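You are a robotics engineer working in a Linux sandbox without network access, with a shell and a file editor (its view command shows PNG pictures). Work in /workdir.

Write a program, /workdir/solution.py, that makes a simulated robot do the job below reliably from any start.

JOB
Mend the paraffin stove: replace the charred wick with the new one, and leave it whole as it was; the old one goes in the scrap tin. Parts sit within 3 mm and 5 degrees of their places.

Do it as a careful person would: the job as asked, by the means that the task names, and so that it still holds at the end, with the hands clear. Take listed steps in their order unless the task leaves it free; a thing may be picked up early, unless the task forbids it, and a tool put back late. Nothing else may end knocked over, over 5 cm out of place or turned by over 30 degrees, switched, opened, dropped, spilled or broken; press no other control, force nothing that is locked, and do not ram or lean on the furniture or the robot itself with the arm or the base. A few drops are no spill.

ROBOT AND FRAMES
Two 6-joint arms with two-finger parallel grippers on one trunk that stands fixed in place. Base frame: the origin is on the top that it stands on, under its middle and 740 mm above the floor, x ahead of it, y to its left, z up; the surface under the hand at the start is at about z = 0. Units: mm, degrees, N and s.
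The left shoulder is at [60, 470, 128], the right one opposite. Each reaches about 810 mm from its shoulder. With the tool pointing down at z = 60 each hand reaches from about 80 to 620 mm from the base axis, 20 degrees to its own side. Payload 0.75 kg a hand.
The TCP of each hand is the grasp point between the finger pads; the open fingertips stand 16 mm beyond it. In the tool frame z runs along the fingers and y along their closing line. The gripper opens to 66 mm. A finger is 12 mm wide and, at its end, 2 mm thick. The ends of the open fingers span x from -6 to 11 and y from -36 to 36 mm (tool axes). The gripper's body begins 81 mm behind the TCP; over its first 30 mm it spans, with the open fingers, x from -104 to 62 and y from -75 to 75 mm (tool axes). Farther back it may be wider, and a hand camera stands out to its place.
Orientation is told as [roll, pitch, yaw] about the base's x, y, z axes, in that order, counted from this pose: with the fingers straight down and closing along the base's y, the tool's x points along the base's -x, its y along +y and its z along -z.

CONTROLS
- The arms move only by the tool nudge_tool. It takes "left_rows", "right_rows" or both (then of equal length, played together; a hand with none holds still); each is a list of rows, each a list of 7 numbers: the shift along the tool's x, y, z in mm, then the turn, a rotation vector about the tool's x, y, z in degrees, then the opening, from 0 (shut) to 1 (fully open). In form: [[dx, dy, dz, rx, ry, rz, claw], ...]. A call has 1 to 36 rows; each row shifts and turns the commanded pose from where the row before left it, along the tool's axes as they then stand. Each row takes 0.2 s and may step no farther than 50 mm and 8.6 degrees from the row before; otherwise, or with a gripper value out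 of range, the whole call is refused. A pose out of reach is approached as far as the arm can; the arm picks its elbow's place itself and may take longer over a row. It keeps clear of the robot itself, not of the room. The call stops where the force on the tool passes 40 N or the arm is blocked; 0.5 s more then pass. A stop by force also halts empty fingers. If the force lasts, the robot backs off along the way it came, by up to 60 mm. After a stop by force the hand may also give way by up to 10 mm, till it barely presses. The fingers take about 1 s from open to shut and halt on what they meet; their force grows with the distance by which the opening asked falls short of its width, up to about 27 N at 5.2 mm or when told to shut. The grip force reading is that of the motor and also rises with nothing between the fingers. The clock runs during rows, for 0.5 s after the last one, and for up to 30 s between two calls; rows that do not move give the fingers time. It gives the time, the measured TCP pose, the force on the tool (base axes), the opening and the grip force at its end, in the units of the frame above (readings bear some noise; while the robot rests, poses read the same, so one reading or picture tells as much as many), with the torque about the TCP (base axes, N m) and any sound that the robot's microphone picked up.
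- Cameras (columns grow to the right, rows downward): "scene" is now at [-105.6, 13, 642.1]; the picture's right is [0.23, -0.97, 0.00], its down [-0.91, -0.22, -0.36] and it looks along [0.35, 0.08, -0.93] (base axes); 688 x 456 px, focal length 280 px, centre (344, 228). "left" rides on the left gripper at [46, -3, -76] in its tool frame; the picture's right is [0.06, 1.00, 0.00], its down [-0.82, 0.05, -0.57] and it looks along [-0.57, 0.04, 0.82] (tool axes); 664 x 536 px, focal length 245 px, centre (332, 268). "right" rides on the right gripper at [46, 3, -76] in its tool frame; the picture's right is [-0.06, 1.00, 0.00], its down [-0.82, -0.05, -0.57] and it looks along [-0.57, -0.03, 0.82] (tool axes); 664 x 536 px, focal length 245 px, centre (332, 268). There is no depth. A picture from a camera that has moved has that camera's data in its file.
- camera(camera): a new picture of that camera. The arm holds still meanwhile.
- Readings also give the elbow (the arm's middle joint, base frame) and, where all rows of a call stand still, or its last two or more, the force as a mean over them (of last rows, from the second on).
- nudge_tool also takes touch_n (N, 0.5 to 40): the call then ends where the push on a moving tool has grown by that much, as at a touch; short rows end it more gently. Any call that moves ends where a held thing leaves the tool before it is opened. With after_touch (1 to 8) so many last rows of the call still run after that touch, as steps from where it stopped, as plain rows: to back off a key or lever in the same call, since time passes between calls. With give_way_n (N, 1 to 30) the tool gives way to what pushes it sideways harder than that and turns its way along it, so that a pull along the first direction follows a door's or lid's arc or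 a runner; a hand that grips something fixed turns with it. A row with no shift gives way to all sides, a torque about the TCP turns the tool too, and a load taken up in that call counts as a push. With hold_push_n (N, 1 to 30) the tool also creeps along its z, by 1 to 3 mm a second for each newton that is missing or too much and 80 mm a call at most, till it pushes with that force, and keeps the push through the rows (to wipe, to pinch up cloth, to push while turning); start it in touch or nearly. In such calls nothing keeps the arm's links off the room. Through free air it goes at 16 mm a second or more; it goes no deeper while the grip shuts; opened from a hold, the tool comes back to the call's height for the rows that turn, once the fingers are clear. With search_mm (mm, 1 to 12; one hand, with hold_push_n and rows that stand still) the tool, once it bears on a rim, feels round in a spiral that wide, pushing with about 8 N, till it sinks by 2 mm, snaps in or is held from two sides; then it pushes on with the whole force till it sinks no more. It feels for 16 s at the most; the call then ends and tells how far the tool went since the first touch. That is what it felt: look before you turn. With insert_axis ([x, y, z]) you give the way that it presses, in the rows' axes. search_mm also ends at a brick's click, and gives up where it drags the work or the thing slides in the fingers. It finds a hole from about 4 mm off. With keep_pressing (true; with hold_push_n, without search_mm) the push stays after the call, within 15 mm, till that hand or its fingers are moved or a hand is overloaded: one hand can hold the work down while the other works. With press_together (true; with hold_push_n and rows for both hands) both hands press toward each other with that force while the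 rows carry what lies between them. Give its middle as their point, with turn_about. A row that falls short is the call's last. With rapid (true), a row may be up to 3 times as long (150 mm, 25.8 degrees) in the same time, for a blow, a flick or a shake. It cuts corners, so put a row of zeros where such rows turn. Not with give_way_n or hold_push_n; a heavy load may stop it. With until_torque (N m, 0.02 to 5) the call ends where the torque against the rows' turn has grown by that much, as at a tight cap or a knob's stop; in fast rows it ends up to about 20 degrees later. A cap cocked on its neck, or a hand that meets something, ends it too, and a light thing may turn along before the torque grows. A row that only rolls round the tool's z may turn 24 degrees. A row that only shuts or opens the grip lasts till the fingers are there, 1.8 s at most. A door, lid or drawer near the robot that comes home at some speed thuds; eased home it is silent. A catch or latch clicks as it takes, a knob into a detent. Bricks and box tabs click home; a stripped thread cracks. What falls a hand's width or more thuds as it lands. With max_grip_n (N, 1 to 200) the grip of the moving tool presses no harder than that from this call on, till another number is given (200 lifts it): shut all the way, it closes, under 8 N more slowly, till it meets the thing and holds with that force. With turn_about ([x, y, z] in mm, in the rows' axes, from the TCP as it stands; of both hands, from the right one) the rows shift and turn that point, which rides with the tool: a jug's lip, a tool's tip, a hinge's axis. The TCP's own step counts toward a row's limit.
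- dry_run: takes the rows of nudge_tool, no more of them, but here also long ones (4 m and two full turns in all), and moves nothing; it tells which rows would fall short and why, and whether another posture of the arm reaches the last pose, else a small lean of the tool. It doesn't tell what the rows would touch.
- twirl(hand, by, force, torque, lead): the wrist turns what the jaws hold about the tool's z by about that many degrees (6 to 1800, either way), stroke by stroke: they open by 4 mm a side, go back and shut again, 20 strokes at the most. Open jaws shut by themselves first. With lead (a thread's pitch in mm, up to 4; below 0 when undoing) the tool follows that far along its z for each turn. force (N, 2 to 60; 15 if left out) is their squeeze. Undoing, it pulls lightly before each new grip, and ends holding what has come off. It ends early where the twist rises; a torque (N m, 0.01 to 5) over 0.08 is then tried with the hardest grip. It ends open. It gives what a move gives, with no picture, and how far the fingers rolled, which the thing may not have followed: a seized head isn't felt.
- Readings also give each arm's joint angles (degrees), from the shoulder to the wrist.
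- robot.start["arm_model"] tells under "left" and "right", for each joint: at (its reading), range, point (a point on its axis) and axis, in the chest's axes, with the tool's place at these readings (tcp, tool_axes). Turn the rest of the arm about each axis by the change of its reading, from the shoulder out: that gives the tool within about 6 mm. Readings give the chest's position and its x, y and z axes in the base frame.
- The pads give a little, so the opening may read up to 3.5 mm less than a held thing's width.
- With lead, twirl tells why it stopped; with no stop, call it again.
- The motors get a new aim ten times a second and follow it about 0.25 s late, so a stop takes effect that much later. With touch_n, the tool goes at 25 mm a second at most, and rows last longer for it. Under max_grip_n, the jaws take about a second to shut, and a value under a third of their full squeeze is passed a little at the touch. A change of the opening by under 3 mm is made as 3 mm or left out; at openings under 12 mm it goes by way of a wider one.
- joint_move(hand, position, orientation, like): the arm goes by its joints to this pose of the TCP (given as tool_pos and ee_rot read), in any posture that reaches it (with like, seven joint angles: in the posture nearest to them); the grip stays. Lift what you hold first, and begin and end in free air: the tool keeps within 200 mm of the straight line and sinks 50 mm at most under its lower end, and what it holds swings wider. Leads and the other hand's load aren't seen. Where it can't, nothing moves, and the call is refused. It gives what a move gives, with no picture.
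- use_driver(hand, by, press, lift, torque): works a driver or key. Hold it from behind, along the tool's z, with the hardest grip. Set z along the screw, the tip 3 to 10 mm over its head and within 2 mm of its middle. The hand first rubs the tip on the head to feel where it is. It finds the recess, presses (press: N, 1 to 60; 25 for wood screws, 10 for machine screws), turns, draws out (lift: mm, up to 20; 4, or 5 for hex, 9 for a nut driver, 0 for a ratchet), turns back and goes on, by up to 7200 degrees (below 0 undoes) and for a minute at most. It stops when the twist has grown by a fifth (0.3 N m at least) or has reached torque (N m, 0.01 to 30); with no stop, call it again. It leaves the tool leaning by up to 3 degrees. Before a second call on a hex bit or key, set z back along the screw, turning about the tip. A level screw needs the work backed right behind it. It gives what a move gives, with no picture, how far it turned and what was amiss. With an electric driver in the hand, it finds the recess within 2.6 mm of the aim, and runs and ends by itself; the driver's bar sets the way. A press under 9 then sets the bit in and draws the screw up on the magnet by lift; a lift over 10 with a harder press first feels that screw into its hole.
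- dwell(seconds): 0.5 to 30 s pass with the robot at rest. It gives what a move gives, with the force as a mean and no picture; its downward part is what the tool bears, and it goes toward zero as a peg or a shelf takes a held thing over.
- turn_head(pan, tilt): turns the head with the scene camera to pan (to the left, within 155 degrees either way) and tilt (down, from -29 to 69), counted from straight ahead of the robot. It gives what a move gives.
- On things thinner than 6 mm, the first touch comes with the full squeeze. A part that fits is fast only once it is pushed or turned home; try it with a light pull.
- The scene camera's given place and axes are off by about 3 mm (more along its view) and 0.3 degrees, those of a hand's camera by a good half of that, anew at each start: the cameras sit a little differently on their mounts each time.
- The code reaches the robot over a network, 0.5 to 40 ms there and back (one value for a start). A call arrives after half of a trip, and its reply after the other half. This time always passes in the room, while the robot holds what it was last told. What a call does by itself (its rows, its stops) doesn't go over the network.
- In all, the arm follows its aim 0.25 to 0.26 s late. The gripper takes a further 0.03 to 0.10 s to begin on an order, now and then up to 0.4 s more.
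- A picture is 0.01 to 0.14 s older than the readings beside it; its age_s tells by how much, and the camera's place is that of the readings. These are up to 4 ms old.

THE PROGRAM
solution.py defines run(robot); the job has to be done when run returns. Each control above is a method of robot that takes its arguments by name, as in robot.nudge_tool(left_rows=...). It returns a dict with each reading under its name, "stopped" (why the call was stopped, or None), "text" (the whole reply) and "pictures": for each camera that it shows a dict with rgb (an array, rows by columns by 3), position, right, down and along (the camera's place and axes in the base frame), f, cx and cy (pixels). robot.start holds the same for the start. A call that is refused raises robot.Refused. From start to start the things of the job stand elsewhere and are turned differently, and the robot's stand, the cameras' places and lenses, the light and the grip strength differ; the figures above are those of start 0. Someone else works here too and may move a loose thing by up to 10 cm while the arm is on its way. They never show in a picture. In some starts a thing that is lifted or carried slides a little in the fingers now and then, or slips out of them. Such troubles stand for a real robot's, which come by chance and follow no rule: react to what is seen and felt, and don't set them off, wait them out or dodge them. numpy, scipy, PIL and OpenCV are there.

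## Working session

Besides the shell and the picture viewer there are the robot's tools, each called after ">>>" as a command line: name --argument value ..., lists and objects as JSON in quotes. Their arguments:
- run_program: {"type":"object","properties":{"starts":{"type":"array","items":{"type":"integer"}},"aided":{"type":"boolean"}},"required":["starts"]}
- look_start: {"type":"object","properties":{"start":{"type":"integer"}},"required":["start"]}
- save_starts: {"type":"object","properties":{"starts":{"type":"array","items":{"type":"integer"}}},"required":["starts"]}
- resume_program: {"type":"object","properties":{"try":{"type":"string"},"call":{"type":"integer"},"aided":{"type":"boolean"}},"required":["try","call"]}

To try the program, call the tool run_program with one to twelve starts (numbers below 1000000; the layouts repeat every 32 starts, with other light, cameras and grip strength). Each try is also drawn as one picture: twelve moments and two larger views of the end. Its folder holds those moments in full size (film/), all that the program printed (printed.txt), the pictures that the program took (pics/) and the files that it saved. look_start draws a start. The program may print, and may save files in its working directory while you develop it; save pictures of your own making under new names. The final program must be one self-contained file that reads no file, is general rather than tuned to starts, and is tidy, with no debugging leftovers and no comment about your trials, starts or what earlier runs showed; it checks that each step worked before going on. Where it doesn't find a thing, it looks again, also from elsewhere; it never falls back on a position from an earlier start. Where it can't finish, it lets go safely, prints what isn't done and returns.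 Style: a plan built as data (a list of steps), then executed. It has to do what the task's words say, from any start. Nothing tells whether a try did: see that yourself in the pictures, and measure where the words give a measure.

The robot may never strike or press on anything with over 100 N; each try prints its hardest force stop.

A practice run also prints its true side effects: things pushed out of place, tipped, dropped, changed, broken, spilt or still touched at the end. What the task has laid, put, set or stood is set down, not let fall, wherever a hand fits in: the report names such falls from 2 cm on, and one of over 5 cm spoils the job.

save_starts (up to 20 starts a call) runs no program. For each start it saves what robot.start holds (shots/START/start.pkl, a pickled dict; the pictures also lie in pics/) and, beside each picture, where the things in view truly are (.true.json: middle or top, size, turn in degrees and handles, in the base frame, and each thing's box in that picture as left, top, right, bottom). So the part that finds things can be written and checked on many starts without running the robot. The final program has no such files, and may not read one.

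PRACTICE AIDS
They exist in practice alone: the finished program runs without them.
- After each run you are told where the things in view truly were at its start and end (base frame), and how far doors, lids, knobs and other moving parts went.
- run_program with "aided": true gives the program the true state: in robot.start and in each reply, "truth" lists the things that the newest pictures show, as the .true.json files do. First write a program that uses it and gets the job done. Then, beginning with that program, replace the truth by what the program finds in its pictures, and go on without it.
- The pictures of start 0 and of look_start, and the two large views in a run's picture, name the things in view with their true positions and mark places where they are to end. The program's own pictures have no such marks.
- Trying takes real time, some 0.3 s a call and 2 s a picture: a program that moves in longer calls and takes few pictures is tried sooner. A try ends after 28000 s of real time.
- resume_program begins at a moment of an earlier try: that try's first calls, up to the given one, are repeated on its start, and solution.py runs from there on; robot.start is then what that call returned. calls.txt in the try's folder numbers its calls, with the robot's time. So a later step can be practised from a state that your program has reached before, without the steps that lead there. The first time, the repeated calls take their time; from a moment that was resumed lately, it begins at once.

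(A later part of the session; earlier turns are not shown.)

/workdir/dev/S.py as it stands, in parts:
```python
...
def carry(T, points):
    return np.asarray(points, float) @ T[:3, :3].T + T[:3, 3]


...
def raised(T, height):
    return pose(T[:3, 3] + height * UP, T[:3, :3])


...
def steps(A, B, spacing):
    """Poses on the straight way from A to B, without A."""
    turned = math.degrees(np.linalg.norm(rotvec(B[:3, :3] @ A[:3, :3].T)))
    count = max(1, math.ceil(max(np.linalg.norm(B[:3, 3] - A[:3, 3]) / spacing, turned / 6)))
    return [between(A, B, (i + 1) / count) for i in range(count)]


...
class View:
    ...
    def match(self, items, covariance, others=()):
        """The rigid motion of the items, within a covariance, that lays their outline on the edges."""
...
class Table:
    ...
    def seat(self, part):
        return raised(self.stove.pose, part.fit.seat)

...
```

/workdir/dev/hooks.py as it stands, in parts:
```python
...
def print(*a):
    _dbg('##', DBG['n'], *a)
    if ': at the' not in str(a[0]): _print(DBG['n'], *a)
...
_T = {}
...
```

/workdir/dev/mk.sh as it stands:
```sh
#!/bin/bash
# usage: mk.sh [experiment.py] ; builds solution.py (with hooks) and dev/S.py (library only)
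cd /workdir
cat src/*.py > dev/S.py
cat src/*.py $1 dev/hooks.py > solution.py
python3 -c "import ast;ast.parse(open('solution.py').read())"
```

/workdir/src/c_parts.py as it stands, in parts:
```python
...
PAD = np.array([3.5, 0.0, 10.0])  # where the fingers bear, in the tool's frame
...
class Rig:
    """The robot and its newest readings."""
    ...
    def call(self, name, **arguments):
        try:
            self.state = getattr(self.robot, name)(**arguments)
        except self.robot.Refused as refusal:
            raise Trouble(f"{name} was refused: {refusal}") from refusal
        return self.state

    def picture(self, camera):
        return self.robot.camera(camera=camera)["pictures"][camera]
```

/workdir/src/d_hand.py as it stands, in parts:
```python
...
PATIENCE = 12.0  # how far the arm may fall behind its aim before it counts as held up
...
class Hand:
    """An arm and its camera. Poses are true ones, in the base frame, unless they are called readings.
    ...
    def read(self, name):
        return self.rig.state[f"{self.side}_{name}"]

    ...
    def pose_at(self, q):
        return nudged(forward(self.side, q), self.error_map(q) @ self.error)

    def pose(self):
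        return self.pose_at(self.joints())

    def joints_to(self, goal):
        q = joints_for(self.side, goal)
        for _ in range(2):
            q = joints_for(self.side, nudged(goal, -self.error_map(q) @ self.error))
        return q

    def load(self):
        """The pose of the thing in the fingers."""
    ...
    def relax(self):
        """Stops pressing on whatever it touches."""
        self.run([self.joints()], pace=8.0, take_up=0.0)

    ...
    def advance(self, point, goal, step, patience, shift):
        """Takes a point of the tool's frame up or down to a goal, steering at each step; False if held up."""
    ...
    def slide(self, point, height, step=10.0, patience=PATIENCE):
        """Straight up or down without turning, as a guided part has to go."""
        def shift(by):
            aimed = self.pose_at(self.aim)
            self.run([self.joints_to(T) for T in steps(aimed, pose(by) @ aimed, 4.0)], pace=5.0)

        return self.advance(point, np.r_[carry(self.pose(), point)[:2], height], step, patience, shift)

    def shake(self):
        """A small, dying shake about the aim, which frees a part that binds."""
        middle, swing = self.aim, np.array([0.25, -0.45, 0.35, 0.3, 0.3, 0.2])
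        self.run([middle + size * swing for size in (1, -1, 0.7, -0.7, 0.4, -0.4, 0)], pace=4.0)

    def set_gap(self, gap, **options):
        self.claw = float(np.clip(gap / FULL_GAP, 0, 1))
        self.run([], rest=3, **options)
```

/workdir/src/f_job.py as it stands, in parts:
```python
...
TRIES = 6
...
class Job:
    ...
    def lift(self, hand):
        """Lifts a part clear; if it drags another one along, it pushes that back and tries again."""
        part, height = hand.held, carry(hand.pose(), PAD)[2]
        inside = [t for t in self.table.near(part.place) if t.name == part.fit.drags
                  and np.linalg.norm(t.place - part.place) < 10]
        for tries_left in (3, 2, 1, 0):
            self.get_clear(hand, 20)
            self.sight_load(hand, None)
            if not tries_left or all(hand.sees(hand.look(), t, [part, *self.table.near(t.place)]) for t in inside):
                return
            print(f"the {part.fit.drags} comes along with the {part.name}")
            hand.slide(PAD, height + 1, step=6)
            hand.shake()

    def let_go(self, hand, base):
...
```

```bash
cd /workdir && cat > dev/fin.py <<'EOF'
"""last true pose of each part in aided runs (relative to the new wick's axis), and any tilt events"""
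import re,sys,glob
for d in sorted(glob.glob(f'/workdir/runs/{sys.argv[1]}*'),key=lambda x:int(x.split('start')[1])):
    T={};first={};odd=[];n=0;seat={}
    for l in open(d+'/debug.txt'):
        m=re.match(r'\s+T (.*) \((.*)\)',l)
        if m:
            v=eval(m[2]); T[m[1]]=v; first.setdefault(m[1],v)
            if v[4]>5: odd.append((n,m[1],v[2],v[4]))
        m=re.match(r'\s+(\d+)-(\d+) ',l)
        if m: n=int(m[2])
        m=re.match(r'## \d+ (.*): at the stove',l)
        if m:
            k={'collar':'wick collar','drum':'stove drum'}.get(m[1],m[1]); s=T['paraffin stove']; v=T[k]
            seat[k]=f"{m[1][:5]} {v[0]-s[0]},{v[1]-s[1]-9},{v[2]} y{v[3]-first[k][3]} t{v[4]}"
    print(d.split('/')[-1],'|'.join(seat.values()),'stove',T['paraffin stove'][3],odd[:6])
EOF
python3 dev/fin.py 020; for s in 11 13 18; do awk '/== .* collar->table/{f=1} /== .* charred wick/{f=0} f' runs/020_start$s/debug.txt | grep -v "'scene'" | grep -E "set_gap|slide|T |creep|##|shake| CHA"| cut -c1-200 | head -48; echo; done
```

```text
020_start7 new w 0,0,98 y14 t0|colla 1,2,100 y-1 t0|inner 0,0,156 y0 t0|outer 0,0,145 y1 t0|flame 0,0,204 y0 t0|drum 1,-1,158 y1 t0|pan s 1,-1,249 y-1 t0 stove -90 []
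020_start8 new w 0,0,98 y43 t0|colla 1,1,100 y0 t0|inner 1,0,156 y0 t0|outer 0,1,145 y0 t0|flame 1,0,204 y0 t0|drum 0,0,158 y-2 t0|pan s 0,-1,249 y1 t0 stove -90 []
020_start9 new w -1,1,98 y28 t0|colla 0,0,100 y-1 t0|inner 1,0,156 y1 t0|outer -1,0,145 y0 t0|flame 1,0,204 y0 t0|drum -1,0,158 y1 t0|pan s -1,0,249 y-1 t0 stove -90 []
020_start10 new w 1,0,98 y301 t0|colla 0,0,100 y-1 t0|inner 0,-2,156 y0 t0|outer 1,2,145 y-1 t0|flame 0,0,204 y0 t0|drum 1,1,158 y0 t0|pan s 0,1,249 y-1 t0 stove -90 []
020_start11 new w 0,0,98 y0 t0|colla 0,0,100 y0 t0|inner 0,0,156 y1 t0|outer -2,1,145 y0 t0|flame 0,-1,204 y-3 t0|drum 1,-1,158 y3 t0|pan s 0,0,249 y0 t0 stove -90 [(75, 'stove drum', 321, 6)]
020_start12 new w -1,0,98 y-358 t0|colla 1,-1,100 y1 t0|inner -1,0,156 y1 t0|outer 0,-2,145 y0 t0|flame 0,-2,204 y0 t0|drum -1,-1,158 y-13 t0|pan s 0,0,249 y0 t0 stove -90 [(76, 'stove drum', 166, 13), (114, 'stove drum', 319, 11), (617, 'stove drum', 328, 6)]
020_start13 new w 0,1,98 y-13 t0|colla 0,0,100 y0 t0|inner 0,-1,156 y-1 t0|outer 1,-1,145 y-1 t0|flame 0,-1,204 y0 t0|drum 0,-1,158 y5 t0|pan s 1,-1,249 y-1 t0 stove -90 []
020_start14 new w 0,0,98 y31 t0|colla 1,1,100 y0 t0|inner 1,1,156 y0 t0|outer 0,0,145 y-1 t0|flame 0,1,204 y0 t0|drum 1,0,158 y-3 t0|pan s 0,0,249 y0 t0 stove -90 []
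020_start15 new w 0,0,98 y301 t0|colla 0,0,100 y0 t0|inner -1,0,156 y0 t0|outer 0,0,145 y1 t0|flame -1,1,204 y1 t0|drum 0,-1,158 y0 t0|pan s 0,-1,249 y0 t0 stove -90 []
020_start16 new w 0,1,98 y316 t0|colla 1,-1,100 y0 t0|inner 0,0,156 y0 t0|outer 1,1,145 y-1 t0|flame 0,0,204 y0 t0|drum 1,1,158 y2 t0|pan s 0,2,249 y-1 t0 stove -90 []
020_start17 new w 0,0,98 y0 t0|colla 0,1,100 y0 t0|inner 1,0,156 y0 t0|outer 1,1,145 y0 t0|flame 0,0,204 y1 t0|drum 1,0,158 y1 t0|pan s 0,-1,249 y0 t0 stove -90 []
020_start18 new w 0,0,98 y301 t0|colla 0,1,100 y-1 t0|inner 0,-1,156 y0 t0|outer -2,1,145 y31 t0|flame -1,0,204 y0 t0|drum 1,1,158 y-3 t0|pan s 1,2,249 y-1 t0 stove -90 []
   205-209 r creep True pad [172.7  -1.1 113.5] lag [ 0.9 -2.6 -4. ] F [-3. -9. -1.] gap 66.0
   210-211 r set_gap  pad [173.9   0.1 112.3] lag [ 1.   1.1 -0.6] F [-1. -1.  1.] gap 49.9
   211-218 r slide True pad [174.3   0.4 177.4] lag [ 0.9 -0.1 -2.2] F [ 0.  1. -7.] gap 49.9 load [173.   -0.3 137. ] tilt [ 0.1 -0. ] yaw -0
        T wick collar (171, -1, 166, -90, 0)
        T charred wick (171, 0, 155, -90, 0)
        m82 (220, 'right') CHA sc 0.43 seen 0.16 sur 11.6 rot 1.3 d [-0.07  2.88  2.4 ]
## 220 the charred wick comes along with the collar
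   220-232 r slide True pad [173.6   0.1 113. ] lag [1.1 2.2 0.7] F [1. 1. 4.] gap 49.9 load [173.3  -2.1  72.5] tilt [-0.3  0. ] yaw 0
   232-233 r shake  pad [174.3   0.1 112.3] lag [1.8 2.2 0. ] F [ 3. 12. -4.] gap 49.9 load [173.9  -2.   71.8] tilt [-0.2 -0. ] yaw -0
   233-240 r slide True pad [174.3  -0.1 177.1] lag [ 0.2  0.  -2.8] F [-0.  1. -8.] gap 49.9 load [173.8  -2.4 136.7] tilt [-0.   0.1] yaw -1
        T wick collar (171, -2, 165, -90, 0)
        T charred wick (171, 0, 159, -90, 0)
        T wick collar (171, -2, 166, -90, 0)
        T charred wick (171, 0, 160, -90, 0)
        m84 (242, 'right') CHA sc 0.47 seen 0.16 sur 9.1 rot 1.4 d [0.71 2.42 1.94]
## 242 the charred wick comes along with the collar
   242-254 r slide True pad [174.8   0.1 113. ] lag [1.8 3.2 0.5] F [0. 2. 4.] gap 49.9 load [174.3  -2.   72.5] tilt [0.1 0. ] yaw -0
   254-255 r shake  pad [174.2  -0.7 112.4] lag [ 1.2  2.5 -0.1] F [ 3. 13. -2.] gap 49.9 load [173.7  -2.7  71.9] tilt [-0. -0.] yaw -0
   255-262 r slide True pad [173.   -0.7 177.7] lag [-0.1  0.5 -3.3] F [ 1.  1. -9.] gap 49.9 load [172.6  -3.  137.3] tilt [-0.1  0.3] yaw -1
        T wick collar (170, -2, 166, -90, 0)
        T charred wick (170, -1, 163, -90, 0)
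        m86 (264, 'right') CHA sc 0.50 seen 0.15 sur 6.4 rot 1.2 d [-0.23  2.08  1.68]
## 264 the charred wick comes along with the collar
   264-276 r slide True pad [173.7  -0.4 113.1] lag [ 1.8  3.7 -0.2] F [2. 2. 4.] gap 49.9 load [173.1  -2.7  72.7] tilt [0.1 0.3] yaw -0
   276-277 r shake  pad [172.9  -1.3 112.6] lag [ 1.   2.7 -0.7] F [ 3. 11. -4.] gap 49.9 load [172.5  -3.5  72.2] tilt [-0.2  0.1] yaw -1
   277-284 r slide True pad [173.8  -2.7 177.2] lag [ 0.5  0.1 -3.7] F [ 1.  1. -8.] gap 49.9 load [173.2  -5.  136.8] tilt [0.2 0.4] yaw -0
        T wick collar (171, -4, 165, -90, 0)
        T charred wick (171, -3, 163, -90, 0)
        T paraffin stove (170, -10, 58, -90, 0)
        T wick collar (427, -521, 54, -150, 2)
        T charred wick (429, -520, 51, -150, 2)
   291-294 r creep True pad [ 430.9 -528.1   42.6] lag [-3.  1. -2.] F [-7.  1.  2.] gap 49.9 load [ 429.1 -528.8    2.2] tilt [-0.4  0.1] yaw -60
   294-297 r slide False pad [ 433.  -528.5   39.2] lag [-0.4  0.3  2. ] F [-4. -1. 10.] gap 49.9 load [ 431.4 -529.    -1.1] tilt [-0.5 -0.2] yaw -60
   298-299 r set_gap  pad [ 432.9 -528.9   39. ] lag [-0.1 -0.3 -0.2] F [-1.  1. -2.] gap 66.0
   299-303 r slide True pad [ 432.2 -528.2   74.2] lag [-1.9  0.6 -1.7] F [-0.  2. -7.] gap 66.0
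        T wick collar (434, -527, 28, -150, 0)
        T charred wick (435, -527, 26, -150, 0)
## 304 collar: at the table
        m117 (327, 'right') CHA+COL sc 0.79 seen 1.00 sur 0.5 rot 0.0 d [-0.3  -1.09  0.29]
        m119 (331, 'right') CHA+COL sc 0.78 seen 1.00 sur 0.7 rot 0.2 d [ 0.31 -0.57 -0.02]
   331-334 r creep True pad [ 429.1 -529.7   41.7] lag [-3.9  0.4 -4.1] F [-8.  2. -1.] gap 66.0
        m121 (335, 'right') CHA+COL sc 0.77 seen 1.00 sur 0.4 rot 0.1 d [-0.26 -0.38  0.09]
   336-337 r set_gap  pad [ 430.6 -529.3   41.1] lag [ 0.1  0.2 -0. ] F [-8.  0. -1.] gap 49.9
   337-344 r slide True pad [ 430.8 -528.3  106.3] lag [ 0.4  1.6 -1.3] F [ 2. -1. -8.] gap 49.9 load [ 431.  -528.5   65.2] tilt [0.1 0.1] yaw -60
        T wick collar (434, -526, 93, -150, 0)
        T charred wick (435, -527, 26, -151, 0)
        m123 (346, 'right') CHA sc 0.94 seen 0.17 sur 1.0 rot 0.2 d [0.87 0.65 0.51]
        T wick collar (333, -301, 59, -105, 1)

   210-213 r creep True pad [173.5  -3.6 114.1] lag [-0.   0.5  0. ] F [ -2. -10.  -1.] gap 66.1
   214-215 r set_gap  pad [174.8  -3.1 114. ] lag [1.2 0.5 0.1] F [-2. -8. -0.] gap 50.0
   215-222 r slide True pad [175.   -3.  178.5] lag [ 1.9 -1.  -3. ] F [ 1.  1. -8.] gap 50.0 load [173.   -3.8 136.6] tilt [0.2 0.6] yaw -0
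        T wick collar (171, 0, 165, -91, 0)
        T charred wick (170, -1, 120, -91, 0)
        m82 (224, 'right') CHA sc 0.31 seen 0.22 sur 3.9 rot 0.4 d [0.19 1.69 1.59]
## 224 the charred wick comes along with the collar
   224-236 r slide True pad [174.6  -3.  114.6] lag [0.2 0.9 0.9] F [0. 1. 4.] gap 50.0 load [174.5  -3.8  72.3] tilt [-0.1  0.2] yaw 0
   236-237 r shake  pad [174.2  -3.5 114.3] lag [-0.   0.4  0.7] F [ 1.  7. -3.] gap 50.0 load [174.1  -4.6  72.1] tilt [0.1 0.5] yaw -0
   237-244 r slide True pad [174.2  -3.8 178.8] lag [-0.1 -1.2 -3. ] F [ 1.  2. -8.] gap 50.0 load [173.8  -5.  136.5] tilt [0.3 0.7] yaw -0
        T wick collar (170, -1, 165, -91, 1)
        T charred wick (170, -1, 98, -90, 0)
        m84 (246, 'right') CHA sc 0.92 seen 0.25 sur 0.9 rot 0.2 d [-0.72 -0.42 -0.69]
        T wick collar (539, -617, 51, 179, 2)
        T wick collar (540, -617, 51, 179, 2)
   252-254 r creep True pad [ 548.6 -620.6   43.2] lag [-2.9  0.1 -4.3] F [-10.   4.   0.] gap 50.0 load [ 548.  -620.3    1. ] tilt [-0.2 -0.1] yaw -90
   254-257 r slide False pad [ 550.8 -619.7   40.1] lag [ 1.3  0.3 -0.3] F [ 2. -0.  6.] gap 50.0 load [ 550.3 -619.4   -2.1] tilt [-0.5 -0. ] yaw -90
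   258-259 r set_gap  pad [ 551.3 -620.2   40.5] lag [ 0.5 -0.6  0.4] F [ 4. -1.  0.] gap 66.1
   259-263 r slide True pad [ 551.4 -620.7   73.5] lag [-1.9  0.5 -2. ] F [ 1. -1. -8.] gap 66.1
        T wick collar (545, -623, 28, 180, 0)
## 264 collar: at the table

   220-223 r creep True pad [172.4 102.6 114.1] lag [-0.9 -2.4 -3.5] F [ -2. -12.  -2.] gap 66.0
   225-226 r set_gap  pad [174.4 104.6 113.3] lag [ 1.   0.5 -0.3] F [ -2. -12.   1.] gap 49.9
   226-233 r slide True pad [174.3 105.  178.1] lag [ 1.7 -0.4 -2.4] F [ 1.  2. -8.] gap 49.9 load [172.8 104.4 136.8] tilt [-0.2  0.3] yaw 0
        T wick collar (171, 100, 165, -90, 0)
        T charred wick (169, 100, 118, -90, 1)
        m82 (235, 'right') CHA sc 0.38 seen 0.22 sur 11.0 rot 0.6 d [1.69 2.57 2.43]
## 235 the charred wick comes along with the collar
   235-246 r slide True pad [174.  105.6 115. ] lag [0.4 1.3 0.5] F [0. 2. 4.] gap 49.9 load [173.9 105.   73.7] tilt [0.  0.2] yaw 0
   246-248 r shake  pad [173.5 104.6 116.2] lag [-0.1  0.3  1.7] F [ 3. 17.  0.] gap 49.9 load [173.2 104.2  74.9] tilt [0.3 0.1] yaw 0
   248-256 r slide True pad [174.1 104.2 179.1] lag [ 0.9 -0.3 -0.3] F [ 1.  4. -6.] gap 49.9 load [173.7 103.7 137.8] tilt [0.4 0.2] yaw -0
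        T wick collar (171, 100, 166, -90, 0)
        T charred wick (171, 100, 98, -89, 0)
        m84 (258, 'right') CHA sc 0.91 seen 0.26 sur 1.2 rot 0.1 d [-1.21 -0.23 -0.47]
        T wick collar (543, -372, 51, -150, 2)
        T wick collar (543, -372, 52, -150, 2)
   262-265 r creep True pad [ 548.9 -369.5   43.1] lag [-0.9  0.8 -4.1] F [-6. -2.  1.] gap 49.9 load [ 548.7 -369.5    1.8] tilt [-0.3 -0.2] yaw -60
   265-268 r slide False pad [ 550.  -369.8   40.8] lag [ 1.8 -0.3  0.2] F [3. 1. 8.] gap 49.9 load [ 550.3 -369.9   -0.5] tilt [-0.9 -0.1] yaw -60
   269-270 r set_gap  pad [ 552.4 -369.5   42.2] lag [2.3 0.3 1.4] F [4. 0. 2.] gap 66.0
   270-275 r slide True pad [ 553.4 -369.    78.3] lag [-0.3  0.8 -3.5] F [ 2.  0. -7.] gap 66.0
        T wick collar (549, -373, 28, -150, 0)
## 276 collar: at the table
```

```bash
cd /workdir && awk '/== .* drum->table/{f=1} /== .* flame spreader->table/{f=0} f' runs/020_start12/debug.txt | grep -v "'scene'" | cut -c1-200
```

```text
== 52 drum->table left cost 3.6 lean 35 az 4 9 from [168.  98.  72.] goal [530. 130.   0.] yaw 45
   52-53 l travel  pad [137.9  79.7 276. ] lag [ 2.6 -2.7 -2.9] F [-1.  8. -5.] gap 43.0
        m18 (54, 'left') TAN+CHA+COL+INN+OUT+SPR+DRU sc 0.85 seen 0.61 sur 4.0 rot 0.2 d [-5.18 -0.51 -1.5 ]
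        m19 (54, 'left') DRU sc 0.89 seen 0.84 sur 0.0 rot 0.1 d [-0.13 -0.09 -0.2 ]
   54-57 l settle  pad [135.6  83.  258.8] lag [0. 0. 0.] F [ 2. -9.  5.] gap 43.0
        m20 (58, 'left') TAN+CHA+COL+INN+OUT+SPR+DRU sc 0.88 seen 0.53 sur 0.4 rot 0.2 d [-0.2   0.04 -0.6 ]
        m21 (58, 'left') DRU sc 0.89 seen 0.76 sur 0.0 rot 0.0 d [-0.08  0.02  0.04]
   58-61 l creep True pad [135.9  82.5 233.9] lag [-0.1  2.  -2.3] F [-1. -1.  3.] gap 43.0
        m22 (62, 'left') TAN+CHA+COL+INN+OUT+SPR+DRU sc 0.83 seen 0.48 sur 0.4 rot 0.1 d [ 0.55 -0.03 -0.04]
   63-64 l set_gap  pad [134.7  82.4 233.4] lag [-0.7 -0.1 -0.3] F [ 0. -1.  5.] gap 23.6
## 73    !! call 73 stopped: stopped in row 3 (left hand): the held thing left the tool; the commanded pose is now the measured one
## 73 drum: the left hand was stopped: stopped in row 3 (left hand): the held thing left the tool; the commanded pose is now the measured one
   73-74 l relax  pad [135.2  82.  312.5] lag [-0.1  0.1  0. ] F [ 0. -4. -0.] gap 0.0 load [169.2  99.4 151.5] tilt [-0.2 -0.6] yaw -0
## 75 the drum has slipped out
   75-76 l set_gap  pad [135.9  81.3 312. ] lag [ 0.5 -0.5 -0.6] F [ 1. -9.  7.] gap 43.2
        T flame spreader (169, 99, 204, -91, 0)
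        T stove drum (172, 102, 166, -100, 13)
        m23 (77, 'left') DRU sc 0.83 seen 0.68 sur 24.2 rot 12.2 d [-12.75  10.86   3.16]
   77-78 l set_gap  pad [137.1  82.8 312. ] lag [ 0.5 -0.5 -0.6] F [ 2. -9.  5.] gap 43.2
   78-79 l travel  pad [250.2 422.9 337.2] lag [-0.7  3.3 -2.2] F [-3. -0. -7.] gap 43.2
== 80 drum->table left cost 3.7 lean 35 az 19 9 from [162.  92.  82.] goal [530. 130.   0.] yaw 30
   80-81 l travel  pad [157.8  91.2 291.1] lag [ 1.1 -0.4 -4. ] F [-2.  6. -4.] gap 43.2
        m29 (82, 'left') TAN+CHA+COL+INN+OUT+SPR+DRU sc 0.86 seen 0.61 sur 2.3 rot 0.7 d [-4.18 -0.61  0.55]
        m30 (82, 'left') DRU sc 0.88 seen 0.85 sur 0.0 rot 0.0 d [-0.1  -0.01 -0.03]
   82-86 l settle  pad [156.2  92.  275.9] lag [0. 0. 0.] F [ 2. -6.  0.] gap 43.2
        m31 (87, 'left') TAN+CHA+COL+INN+OUT+SPR+DRU sc 0.89 seen 0.55 sur 0.9 rot 0.2 d [-1.7  -0.44  0.17]
        m32 (87, 'left') DRU sc 0.89 seen 0.78 sur 0.0 rot 0.0 d [-0.03 -0.01 -0.02]
   87-90 l creep True pad [156.8  92.4 247.4] lag [ 0.4  1.3 -2.1] F [ 1. -0.  4.] gap 43.2
        m33 (91, 'left') TAN+CHA+COL+INN+OUT+SPR+DRU sc 0.81 seen 0.48 sur 2.1 rot 0.1 d [-1.02  0.03  0.19]
   97-98 l set_gap  pad [157.1  90.6 251.2] lag [ 0.5 -0.8  3.3] F [ 1. -5.  3.] gap 23.6
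   98-114 l slide True pad [156.8  90.8 402.6] lag [-1.4 -1.1 -2.8] F [ -2.   9. -12.] gap 23.6 load [161.   95.  233.2] tilt [8.  7.1] yaw -0
        T stove drum (176, 100, 319, -105, 11)
        m34 (115, 'left') DRU sc 0.89 seen 0.56 sur 5.8 rot 2.3 d [4.14 2.38 3.12]
   114-115 l sight_load  pad [156.1  89.9 402.8] lag [-1.4 -1.1 -2.8] F [ -2.   9. -12.] gap 23.6 load [164.6  92.6 233.7] tilt [7.4 6.6] yaw -2
   115-116 l travel  pad [516.2  93.2 189.5] lag [ 0.3 -1.9 -5.5] F [-10.   8.  -4.] gap 23.6 load [525.9 128.6  24.2] tilt [ 1.4 -0.2] yaw 30
        T stove drum (530, 131, 108, -73, 1)
        m35 (117, 'left') DRU sc 0.86 seen 0.56 sur 0.0 rot 0.1 d [0.   0.09 0.4 ]
   116-117 l sight_load  pad [515.9  92.9 189.6] lag [ 0.3 -1.9 -5.5] F [-10.   8.  -4.] gap 23.6 load [525.5 127.8  24.2] tilt [1.5 0. ] yaw 30
        T wick collar (169, 99, 100, -90, 0)
        T inner flame tube (169, 100, 156, -90, 0)
        T outer flame tube (169, 99, 145, -90, 0)
        T stove drum (531, 131, 107, -73, 1)
   118-120 l settle  pad [513.9  97.5 181.3] lag [0. 0. 0.] F [ 13. -13.  -1.] gap 23.6 load [531.9 129.7  16. ] tilt [-1.5  1. ] yaw 30
   120-129 l creep True pad [514.6  93.7 167.5] lag [-1.4 -1.   5.9] F [-1. -0.  4.] gap 23.4 load [531.4 127.9   2.5] tilt [-0.9  0.2] yaw 30
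   129-131 l slide False pad [515.9  93.5 167.2] lag [-0.1 -1.1 10.1] F [ 1. -2.  8.] gap 23.4 load [533.  127.2   2.2] tilt [-1.1  0.4] yaw 30
   131-132 l relax  pad [516.1  93.  167. ] lag [ 0.1 -0.5 -0.3] F [ 11. -10.   3.] gap 23.6 load [534.  126.5   2. ] tilt [-1.3  0.5] yaw 30
   132-133 l set_gap  pad [516.5  93.8 166.9] lag [ 0.5  0.2 -0.3] F [ 7. -5.  0.] gap 43.6
   133-136 l slide True pad [516.2  94.2 198.4] lag [-0.9  2.1  3.1] F [ 1. -0. -6.] gap 43.6
        T stove drum (533, 132, 86, -73, 0)
        m41 (137, 'left') DRU sc 0.83 seen 0.81 sur 1.7 rot 0.5 d [ 1.43  0.81 -3.93]
## 137 drum: at the table
   137-138 l travel  pad [248.9 422.7 338.6] lag [-2.4  3.2 -0.9] F [ 1. -1. -6.] gap 43.6
```

View /workdir/runs/020_start13/film.png

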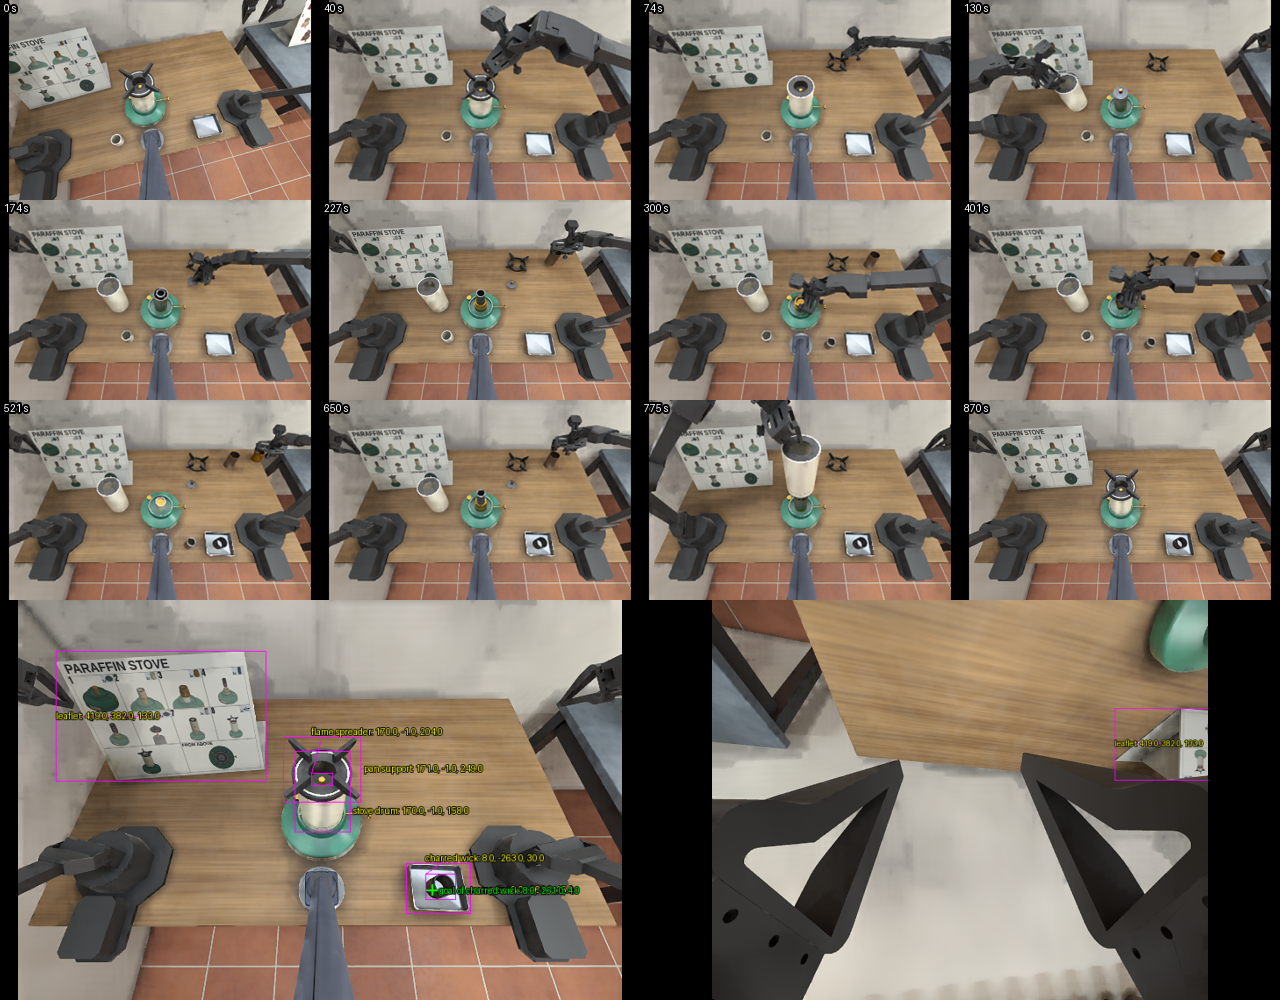

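```bash
cd /workdir && sed -n '205,222p' runs/020_start11/calls.txt | cut -c1-150; sed -n '212,218p' runs/020_start13/calls.txt | cut -c1-150; cat dev/x2.py | head -30
```

```text
205 309.8 s camera
206 316.0 s nudge_tool
207 316.9 s nudge_tool
208 317.7 s nudge_tool
209 318.4 s nudge_tool
210 318.5 s camera
211 324.1 s nudge_tool
212 325.9 s nudge_tool
213 327.0 s nudge_tool
214 328.2 s nudge_tool
215 329.3 s nudge_tool
216 330.5 s nudge_tool
217 331.6 s nudge_tool
218 332.6 s nudge_tool
219 332.6 s camera
220 333.2 s camera
221 335.8 s nudge_tool
222 336.7 s nudge_tool
212 299.1 s nudge_tool
213 300.1 s nudge_tool
214 300.1 s camera
215 302.4 s nudge_tool
216 304.2 s nudge_tool
217 305.3 s nudge_tool
218 306.5 s nudge_tool


def st(h,tag=''):
    print(DBG['n'],tag,h.side,'p',h.pose()[:3,3],'lag',h.pose()[:3,3]-h.pose_at(h.aim)[:3,3],'F',h.read('contact_force'),'gap',h.read('finger_gap'),h.read('gripper_force'))
def grasp_pose(point,az,lean):
    R=tool_axes(az,lean); return pose(np.array(point,float)-R@PAD,R)
def vertical(h,dz,pace=6,seg=20):
    T=h.pose_at(h.aim); n=math.ceil(abs(dz)/seg)
    for i in range(n):
        h.run(h.line(raised(T,dz*i/n),raised(T,dz*(i+1)/n),5),pace); st(h,'  v')
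def run(robot):
    rig=Rig(robot); rig.call('dwell',seconds=.5); hs=[]
    for s in ('left','right'):
        p=rig.picture(s); hs.append(Hand(rig,s,p)); hs[-1].calibrate(p)
    L,R=hs; S=np.array([170,50,0.]); NONE=np.zeros((6,6))
    L.slack[:3]=.1,.51,.68; R.slack[:3]=.22,.59,.51
    tank=Thing('tank',TANK,pose(S))
    parts=[Thing(n,s,pose(S+z*UP)) for n,s,z in (('wick',WICK,72),('collar',COLLAR,72),('inner',INNER,116),('outer',OUTER,102),('spreader',SPREADER,187))]
    stack=[tank,*parts]
    for h in (L,R):
        a=bearing(h.side,S); u=turn('z',a)[:,0]
        h.glide(pose(S-130*u+220*UP,tool_axes(a,35))); h.find(h.look(),stack,stack,NONE)
    seen=set()
    def watch(z):
        a=bearing('left',S); u=turn('z',a)[:,0]
        for back,dz,lean in ((90,40,35),(90,-20,50)):
            L.glide(pose(S-back*u+(z+dz)*UP,tool_axes(a,lean))); L.find(L.look(),stack,stack,NONE,.3)
            for t in DBG['truth']:
                if t['name'] not in seen: seen.add(t['name']); print(t)
    h=R; a=bearing('right',S)
```

```bash
cd /workdir && cat > dev/x3.py <<'EOF'

def run(robot):
    rig=Rig(robot); rig.call('dwell',seconds=.5)
    h=Hand(rig,'right',rig.picture('right')); h.claw=0.
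    z0=carry(h.pose(),PAD)[2]; xy=carry(h.pose(),PAD)[:2]
    def state():
        rig.picture('right'); rig.picture('scene'); return _T.get('charred wick')[2]-98
    def down():
        h.advance(PAD,np.r_[carry(h.pose(),PAD)[:2],z0+1],6,PATIENCE,lambda by:h.run([h.joints_to(T) for T in steps(h.pose_at(h.aim),pose(by)@h.pose_at(h.aim),4.)],pace=5.))
    def regrip():
        h.relax(); h.set_gap(66); h.set_gap(0)
    def fast():
        A=h.pose_at(h.aim); h.run([h.joints_to(T) for T in steps(A,raised(A,66),22.)],pace=25.)
    def slow(): h.slide(PAD,z0+65)
    def shaky():
        h.slide(PAD,z0+25); h.shake(); h.slide(PAD,z0+65)
    res={}
    for name,before,up in [('shake',h.shake,slow),('regrip',regrip,slow),('fast',h.shake,fast),('shaky',h.relax,shaky)]*6:
        before(); up(); s=state(); res.setdefault(name,[]).append(s); down()
        if carry(h.pose(),PAD)[2]>z0+4: print('stuck on the way down'); break
    print(res, _T['paraffin stove'])
EOF
bash dev/mk.sh dev/x3.py
```

```text
(no output)
```

>>> resume_program --try "runs/020_start11" --call 211 --aided true

```text
start 11: the program ran to its end; ended at 348 s after 20 calls; force stops 0; side effects: stove collar is still touched; picture: runs/021_start11/film.png
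truly, at the start (base frame, mm): new wick middle [117.0, 145.0, 26.0], turned 74.0 degrees; flame spreader middle [170.0, 0.0, 204.0], turned -90.0 degrees; stove drum middle [170.0, 0.0, 158.0], turned -90.0 degrees; pan support middle [170.0, 0.0, 249.0], turned -90.0 degrees; stove scrap top [102.0, -240.0, 4.0], turned -109.0 degrees; leaflet middle [468.0, 336.0, 133.0], turned -76.0 degrees; scrap tin middle [102.0, -240.0, 15.0], turned -109.0 degrees
truly, at the end (base frame, mm): new wick middle [117.0, 145.0, 26.0], turned 74.0 degrees; wick collar middle [172.0, 1.0, 132.0], turned -90.0 degrees; inner flame tube middle [-3.0, -128.0, 40.0], turned -45.0 degrees; outer flame tube middle [514.0, -428.0, 43.0], turned -165.0 degrees; flame spreader middle [330.0, -167.0, 17.0], turned -92.0 degrees; stove drum middle [300.0, 179.0, 86.0], turned -58.0 degrees; pan support middle [500.0, -226.0, 17.0], turned -105.0 degrees; charred wick middle [171.0, 1.0, 98.0], turned -90.0 degrees; stove scrap top [102.0, -240.0, 4.0], turned -109.0 degrees; paraffin stove middle [170.0, -9.0, 58.0], turned -90.0 degrees; scrap tin middle [102.0, -240.0, 15.0], turned -109.0 degrees; leaflet middle [468.0, 336.0, 133.0], turned -76.0 degrees
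20 stuck on the way down
20 {'shake': [32]} (170, -9, 58, -90, 0)
```

>>> resume_program --try "runs/020_start13" --call 215 --aided true

```text
start 13: the program ran to its end; ended at 396 s after 82 calls; force stops 0; side effects: stove collar is still touched; picture: runs/022_start13/film.png
truly, at the start (base frame, mm): new wick middle [38.0, 152.0, 26.0], turned -84.0 degrees; flame spreader middle [170.0, 0.0, 204.0], turned -90.0 degrees; stove drum middle [170.0, 0.0, 158.0], turned -90.0 degrees; pan support middle [170.0, 0.0, 249.0], turned -90.0 degrees; stove scrap top [9.0, -265.0, 4.0], turned -92.0 degrees; leaflet middle [419.0, 382.0, 133.0], turned -85.0 degrees
truly, at the end (base frame, mm): new wick middle [38.0, 152.0, 26.0], turned -84.0 degrees; wick collar middle [169.0, 2.0, 144.0], turned -90.0 degrees; inner flame tube middle [5.0, -126.0, 40.0], turned -89.0 degrees; outer flame tube middle [494.0, -432.0, 43.0], turned -166.0 degrees; flame spreader middle [340.0, -179.0, 17.0], turned -91.0 degrees; stove drum middle [219.0, 222.0, 86.0], turned -55.0 degrees; pan support middle [495.0, -230.0, 17.0], turned -105.0 degrees; charred wick middle [170.0, 1.0, 98.0], turned -90.0 degrees; stove scrap top [9.0, -265.0, 4.0], turned -92.0 degrees; paraffin stove middle [170.0, -9.0, 58.0], turned -90.0 degrees; leaflet middle [419.0, 382.0, 133.0], turned -85.0 degrees; scrap tin middle [9.0, -265.0, 15.0], turned -92.0 degrees
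82 stuck on the way down
82 {'shake': [0], 'regrip': [0], 'fast': [0], 'shaky': [0]} (170, -9, 58, -90, 0)
```

```bash
cd /workdir && python3 - <<'EOF'
s=open('dev/x3.py').read()
s=s.replace("""res.setdefault(name,[]).append(s); down()
""","""res.setdefault(name,[]).append(s)
        for k in range(5):
            if h.slide(PAD,z0+1,step=6): break
            print('held up at',round(carry(h.pose(),PAD)[2]-z0), 'wick was',s); h.shake()
            if k%2: h.relax(); h.slide(PAD,carry(h.pose(),PAD)[2]+6)
""")
open('dev/x3.py','w').write(s)
EOF
bash dev/mk.sh dev/x3.py
```

```text
(no output)
```

>>> resume_program --try "runs/020_start11" --call 211 --aided true

```text
start 11: the program ran to its end; ended at 657 s after 254 calls; force stops 0; side effects: stove collar is still touched; picture: runs/023_start11/film.png
truly, at the start (base frame, mm): new wick middle [117.0, 145.0, 26.0], turned 74.0 degrees; flame spreader middle [170.0, 0.0, 204.0], turned -90.0 degrees; stove drum middle [170.0, 0.0, 158.0], turned -90.0 degrees; pan support middle [170.0, 0.0, 249.0], turned -90.0 degrees; stove scrap top [102.0, -240.0, 4.0], turned -109.0 degrees; leaflet middle [468.0, 336.0, 133.0], turned -76.0 degrees; scrap tin middle [102.0, -240.0, 15.0], turned -109.0 degrees
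truly, at the end (base frame, mm): new wick middle [117.0, 145.0, 26.0], turned 74.0 degrees; wick collar middle [170.0, 0.0, 106.0], turned -90.0 degrees; inner flame tube middle [-3.0, -128.0, 40.0], turned -45.0 degrees; outer flame tube middle [514.0, -428.0, 43.0], turned -165.0 degrees; flame spreader middle [330.0, -167.0, 17.0], turned -92.0 degrees; stove drum middle [300.0, 179.0, 86.0], turned -58.0 degrees; pan support middle [500.0, -226.0, 17.0], turned -105.0 degrees; charred wick middle [170.0, -1.0, 98.0], turned -90.0 degrees; stove scrap top [102.0, -240.0, 4.0], turned -109.0 degrees; paraffin stove middle [170.0, -10.0, 58.0], turned -90.0 degrees; scrap tin middle [102.0, -240.0, 15.0], turned -109.0 degrees; leaflet middle [468.0, 336.0, 133.0], turned -76.0 degrees
87 held up at 13 wick was 0
139 held up at 2 wick was 0
143 held up at 2 wick was 0
154 held up at 2 wick was 0
191 held up at 52 wick was 27
230 held up at 44 wick was 22
232 held up at 41 wick was 22
241 held up at 23 wick was 22
247 held up at 2 wick was 22
253 held up at 7 wick was 22
254 stuck on the way down
254 {'shake': [0, 40, 0], 'regrip': [0, 0, 22], 'fast': [64, 53], 'shaky': [0, 27]} (170, -10, 58, -90, 0)
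```

>>> resume_program --try "runs/020_start13" --call 215 --aided true

```text
start 13: the program ran to its end; ended at 745 s after 352 calls; force stops 0; side effects: stove collar is still touched; picture: runs/024_start13/film.png
truly, at the start (base frame, mm): new wick middle [38.0, 152.0, 26.0], turned -84.0 degrees; flame spreader middle [170.0, 0.0, 204.0], turned -90.0 degrees; stove drum middle [170.0, 0.0, 158.0], turned -90.0 degrees; pan support middle [170.0, 0.0, 249.0], turned -90.0 degrees; stove scrap top [9.0, -265.0, 4.0], turned -92.0 degrees; leaflet middle [419.0, 382.0, 133.0], turned -85.0 degrees
truly, at the end (base frame, mm): new wick middle [38.0, 152.0, 26.0], turned -84.0 degrees; wick collar middle [168.0, -6.0, 107.0], turned -87.0 degrees; inner flame tube middle [5.0, -126.0, 40.0], turned -89.0 degrees; outer flame tube middle [494.0, -432.0, 43.0], turned -166.0 degrees; flame spreader middle [340.0, -179.0, 17.0], turned -91.0 degrees; stove drum middle [219.0, 222.0, 86.0], turned -55.0 degrees; pan support middle [495.0, -230.0, 17.0], turned -105.0 degrees; charred wick middle [168.0, -7.0, 98.0], turned -88.0 degrees; stove scrap top [9.0, -265.0, 4.0], turned -92.0 degrees; paraffin stove middle [168.0, -17.0, 58.0], turned -90.0 degrees; leaflet middle [419.0, 382.0, 133.0], turned -85.0 degrees; scrap tin middle [9.0, -265.0, 15.0], turned -92.0 degrees
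86 held up at 33 wick was 0
88 held up at 25 wick was 0
164 held up at 2 wick was 62
254 held up at 3 wick was 53
273 held up at 36 wick was 0
326 held up at 26 wick was 39
328 held up at 23 wick was 39
339 held up at 2 wick was 39
343 held up at 2 wick was 39
351 held up at 8 wick was 39
352 stuck on the way down
352 {'shake': [0, 65, 63, 61], 'regrip': [0, 64, 0, 39], 'fast': [60, 62, 53], 'shaky': [0, 63, 0]} (167, -17, 58, -90, 0)
```

```bash
cd /workdir && python3 - <<'EOF'
s=open('src/f_job.py').read()
s=s.replace("for tries_left in (3, 2, 1, 0):","for tries_left in reversed(range(TRIES)):")
s=s.replace("""            hand.slide(PAD, height + 1, step=6)
            hand.shake()
""","""            for _ in range(2):
                hand.slide(PAD, height + 1, step=6)
                hand.shake()
            hand.relax()
""")
open('src/f_job.py','w').write(s)
EOF
bash dev/mk.sh dev/x0.py
```

```text
(no output)
```

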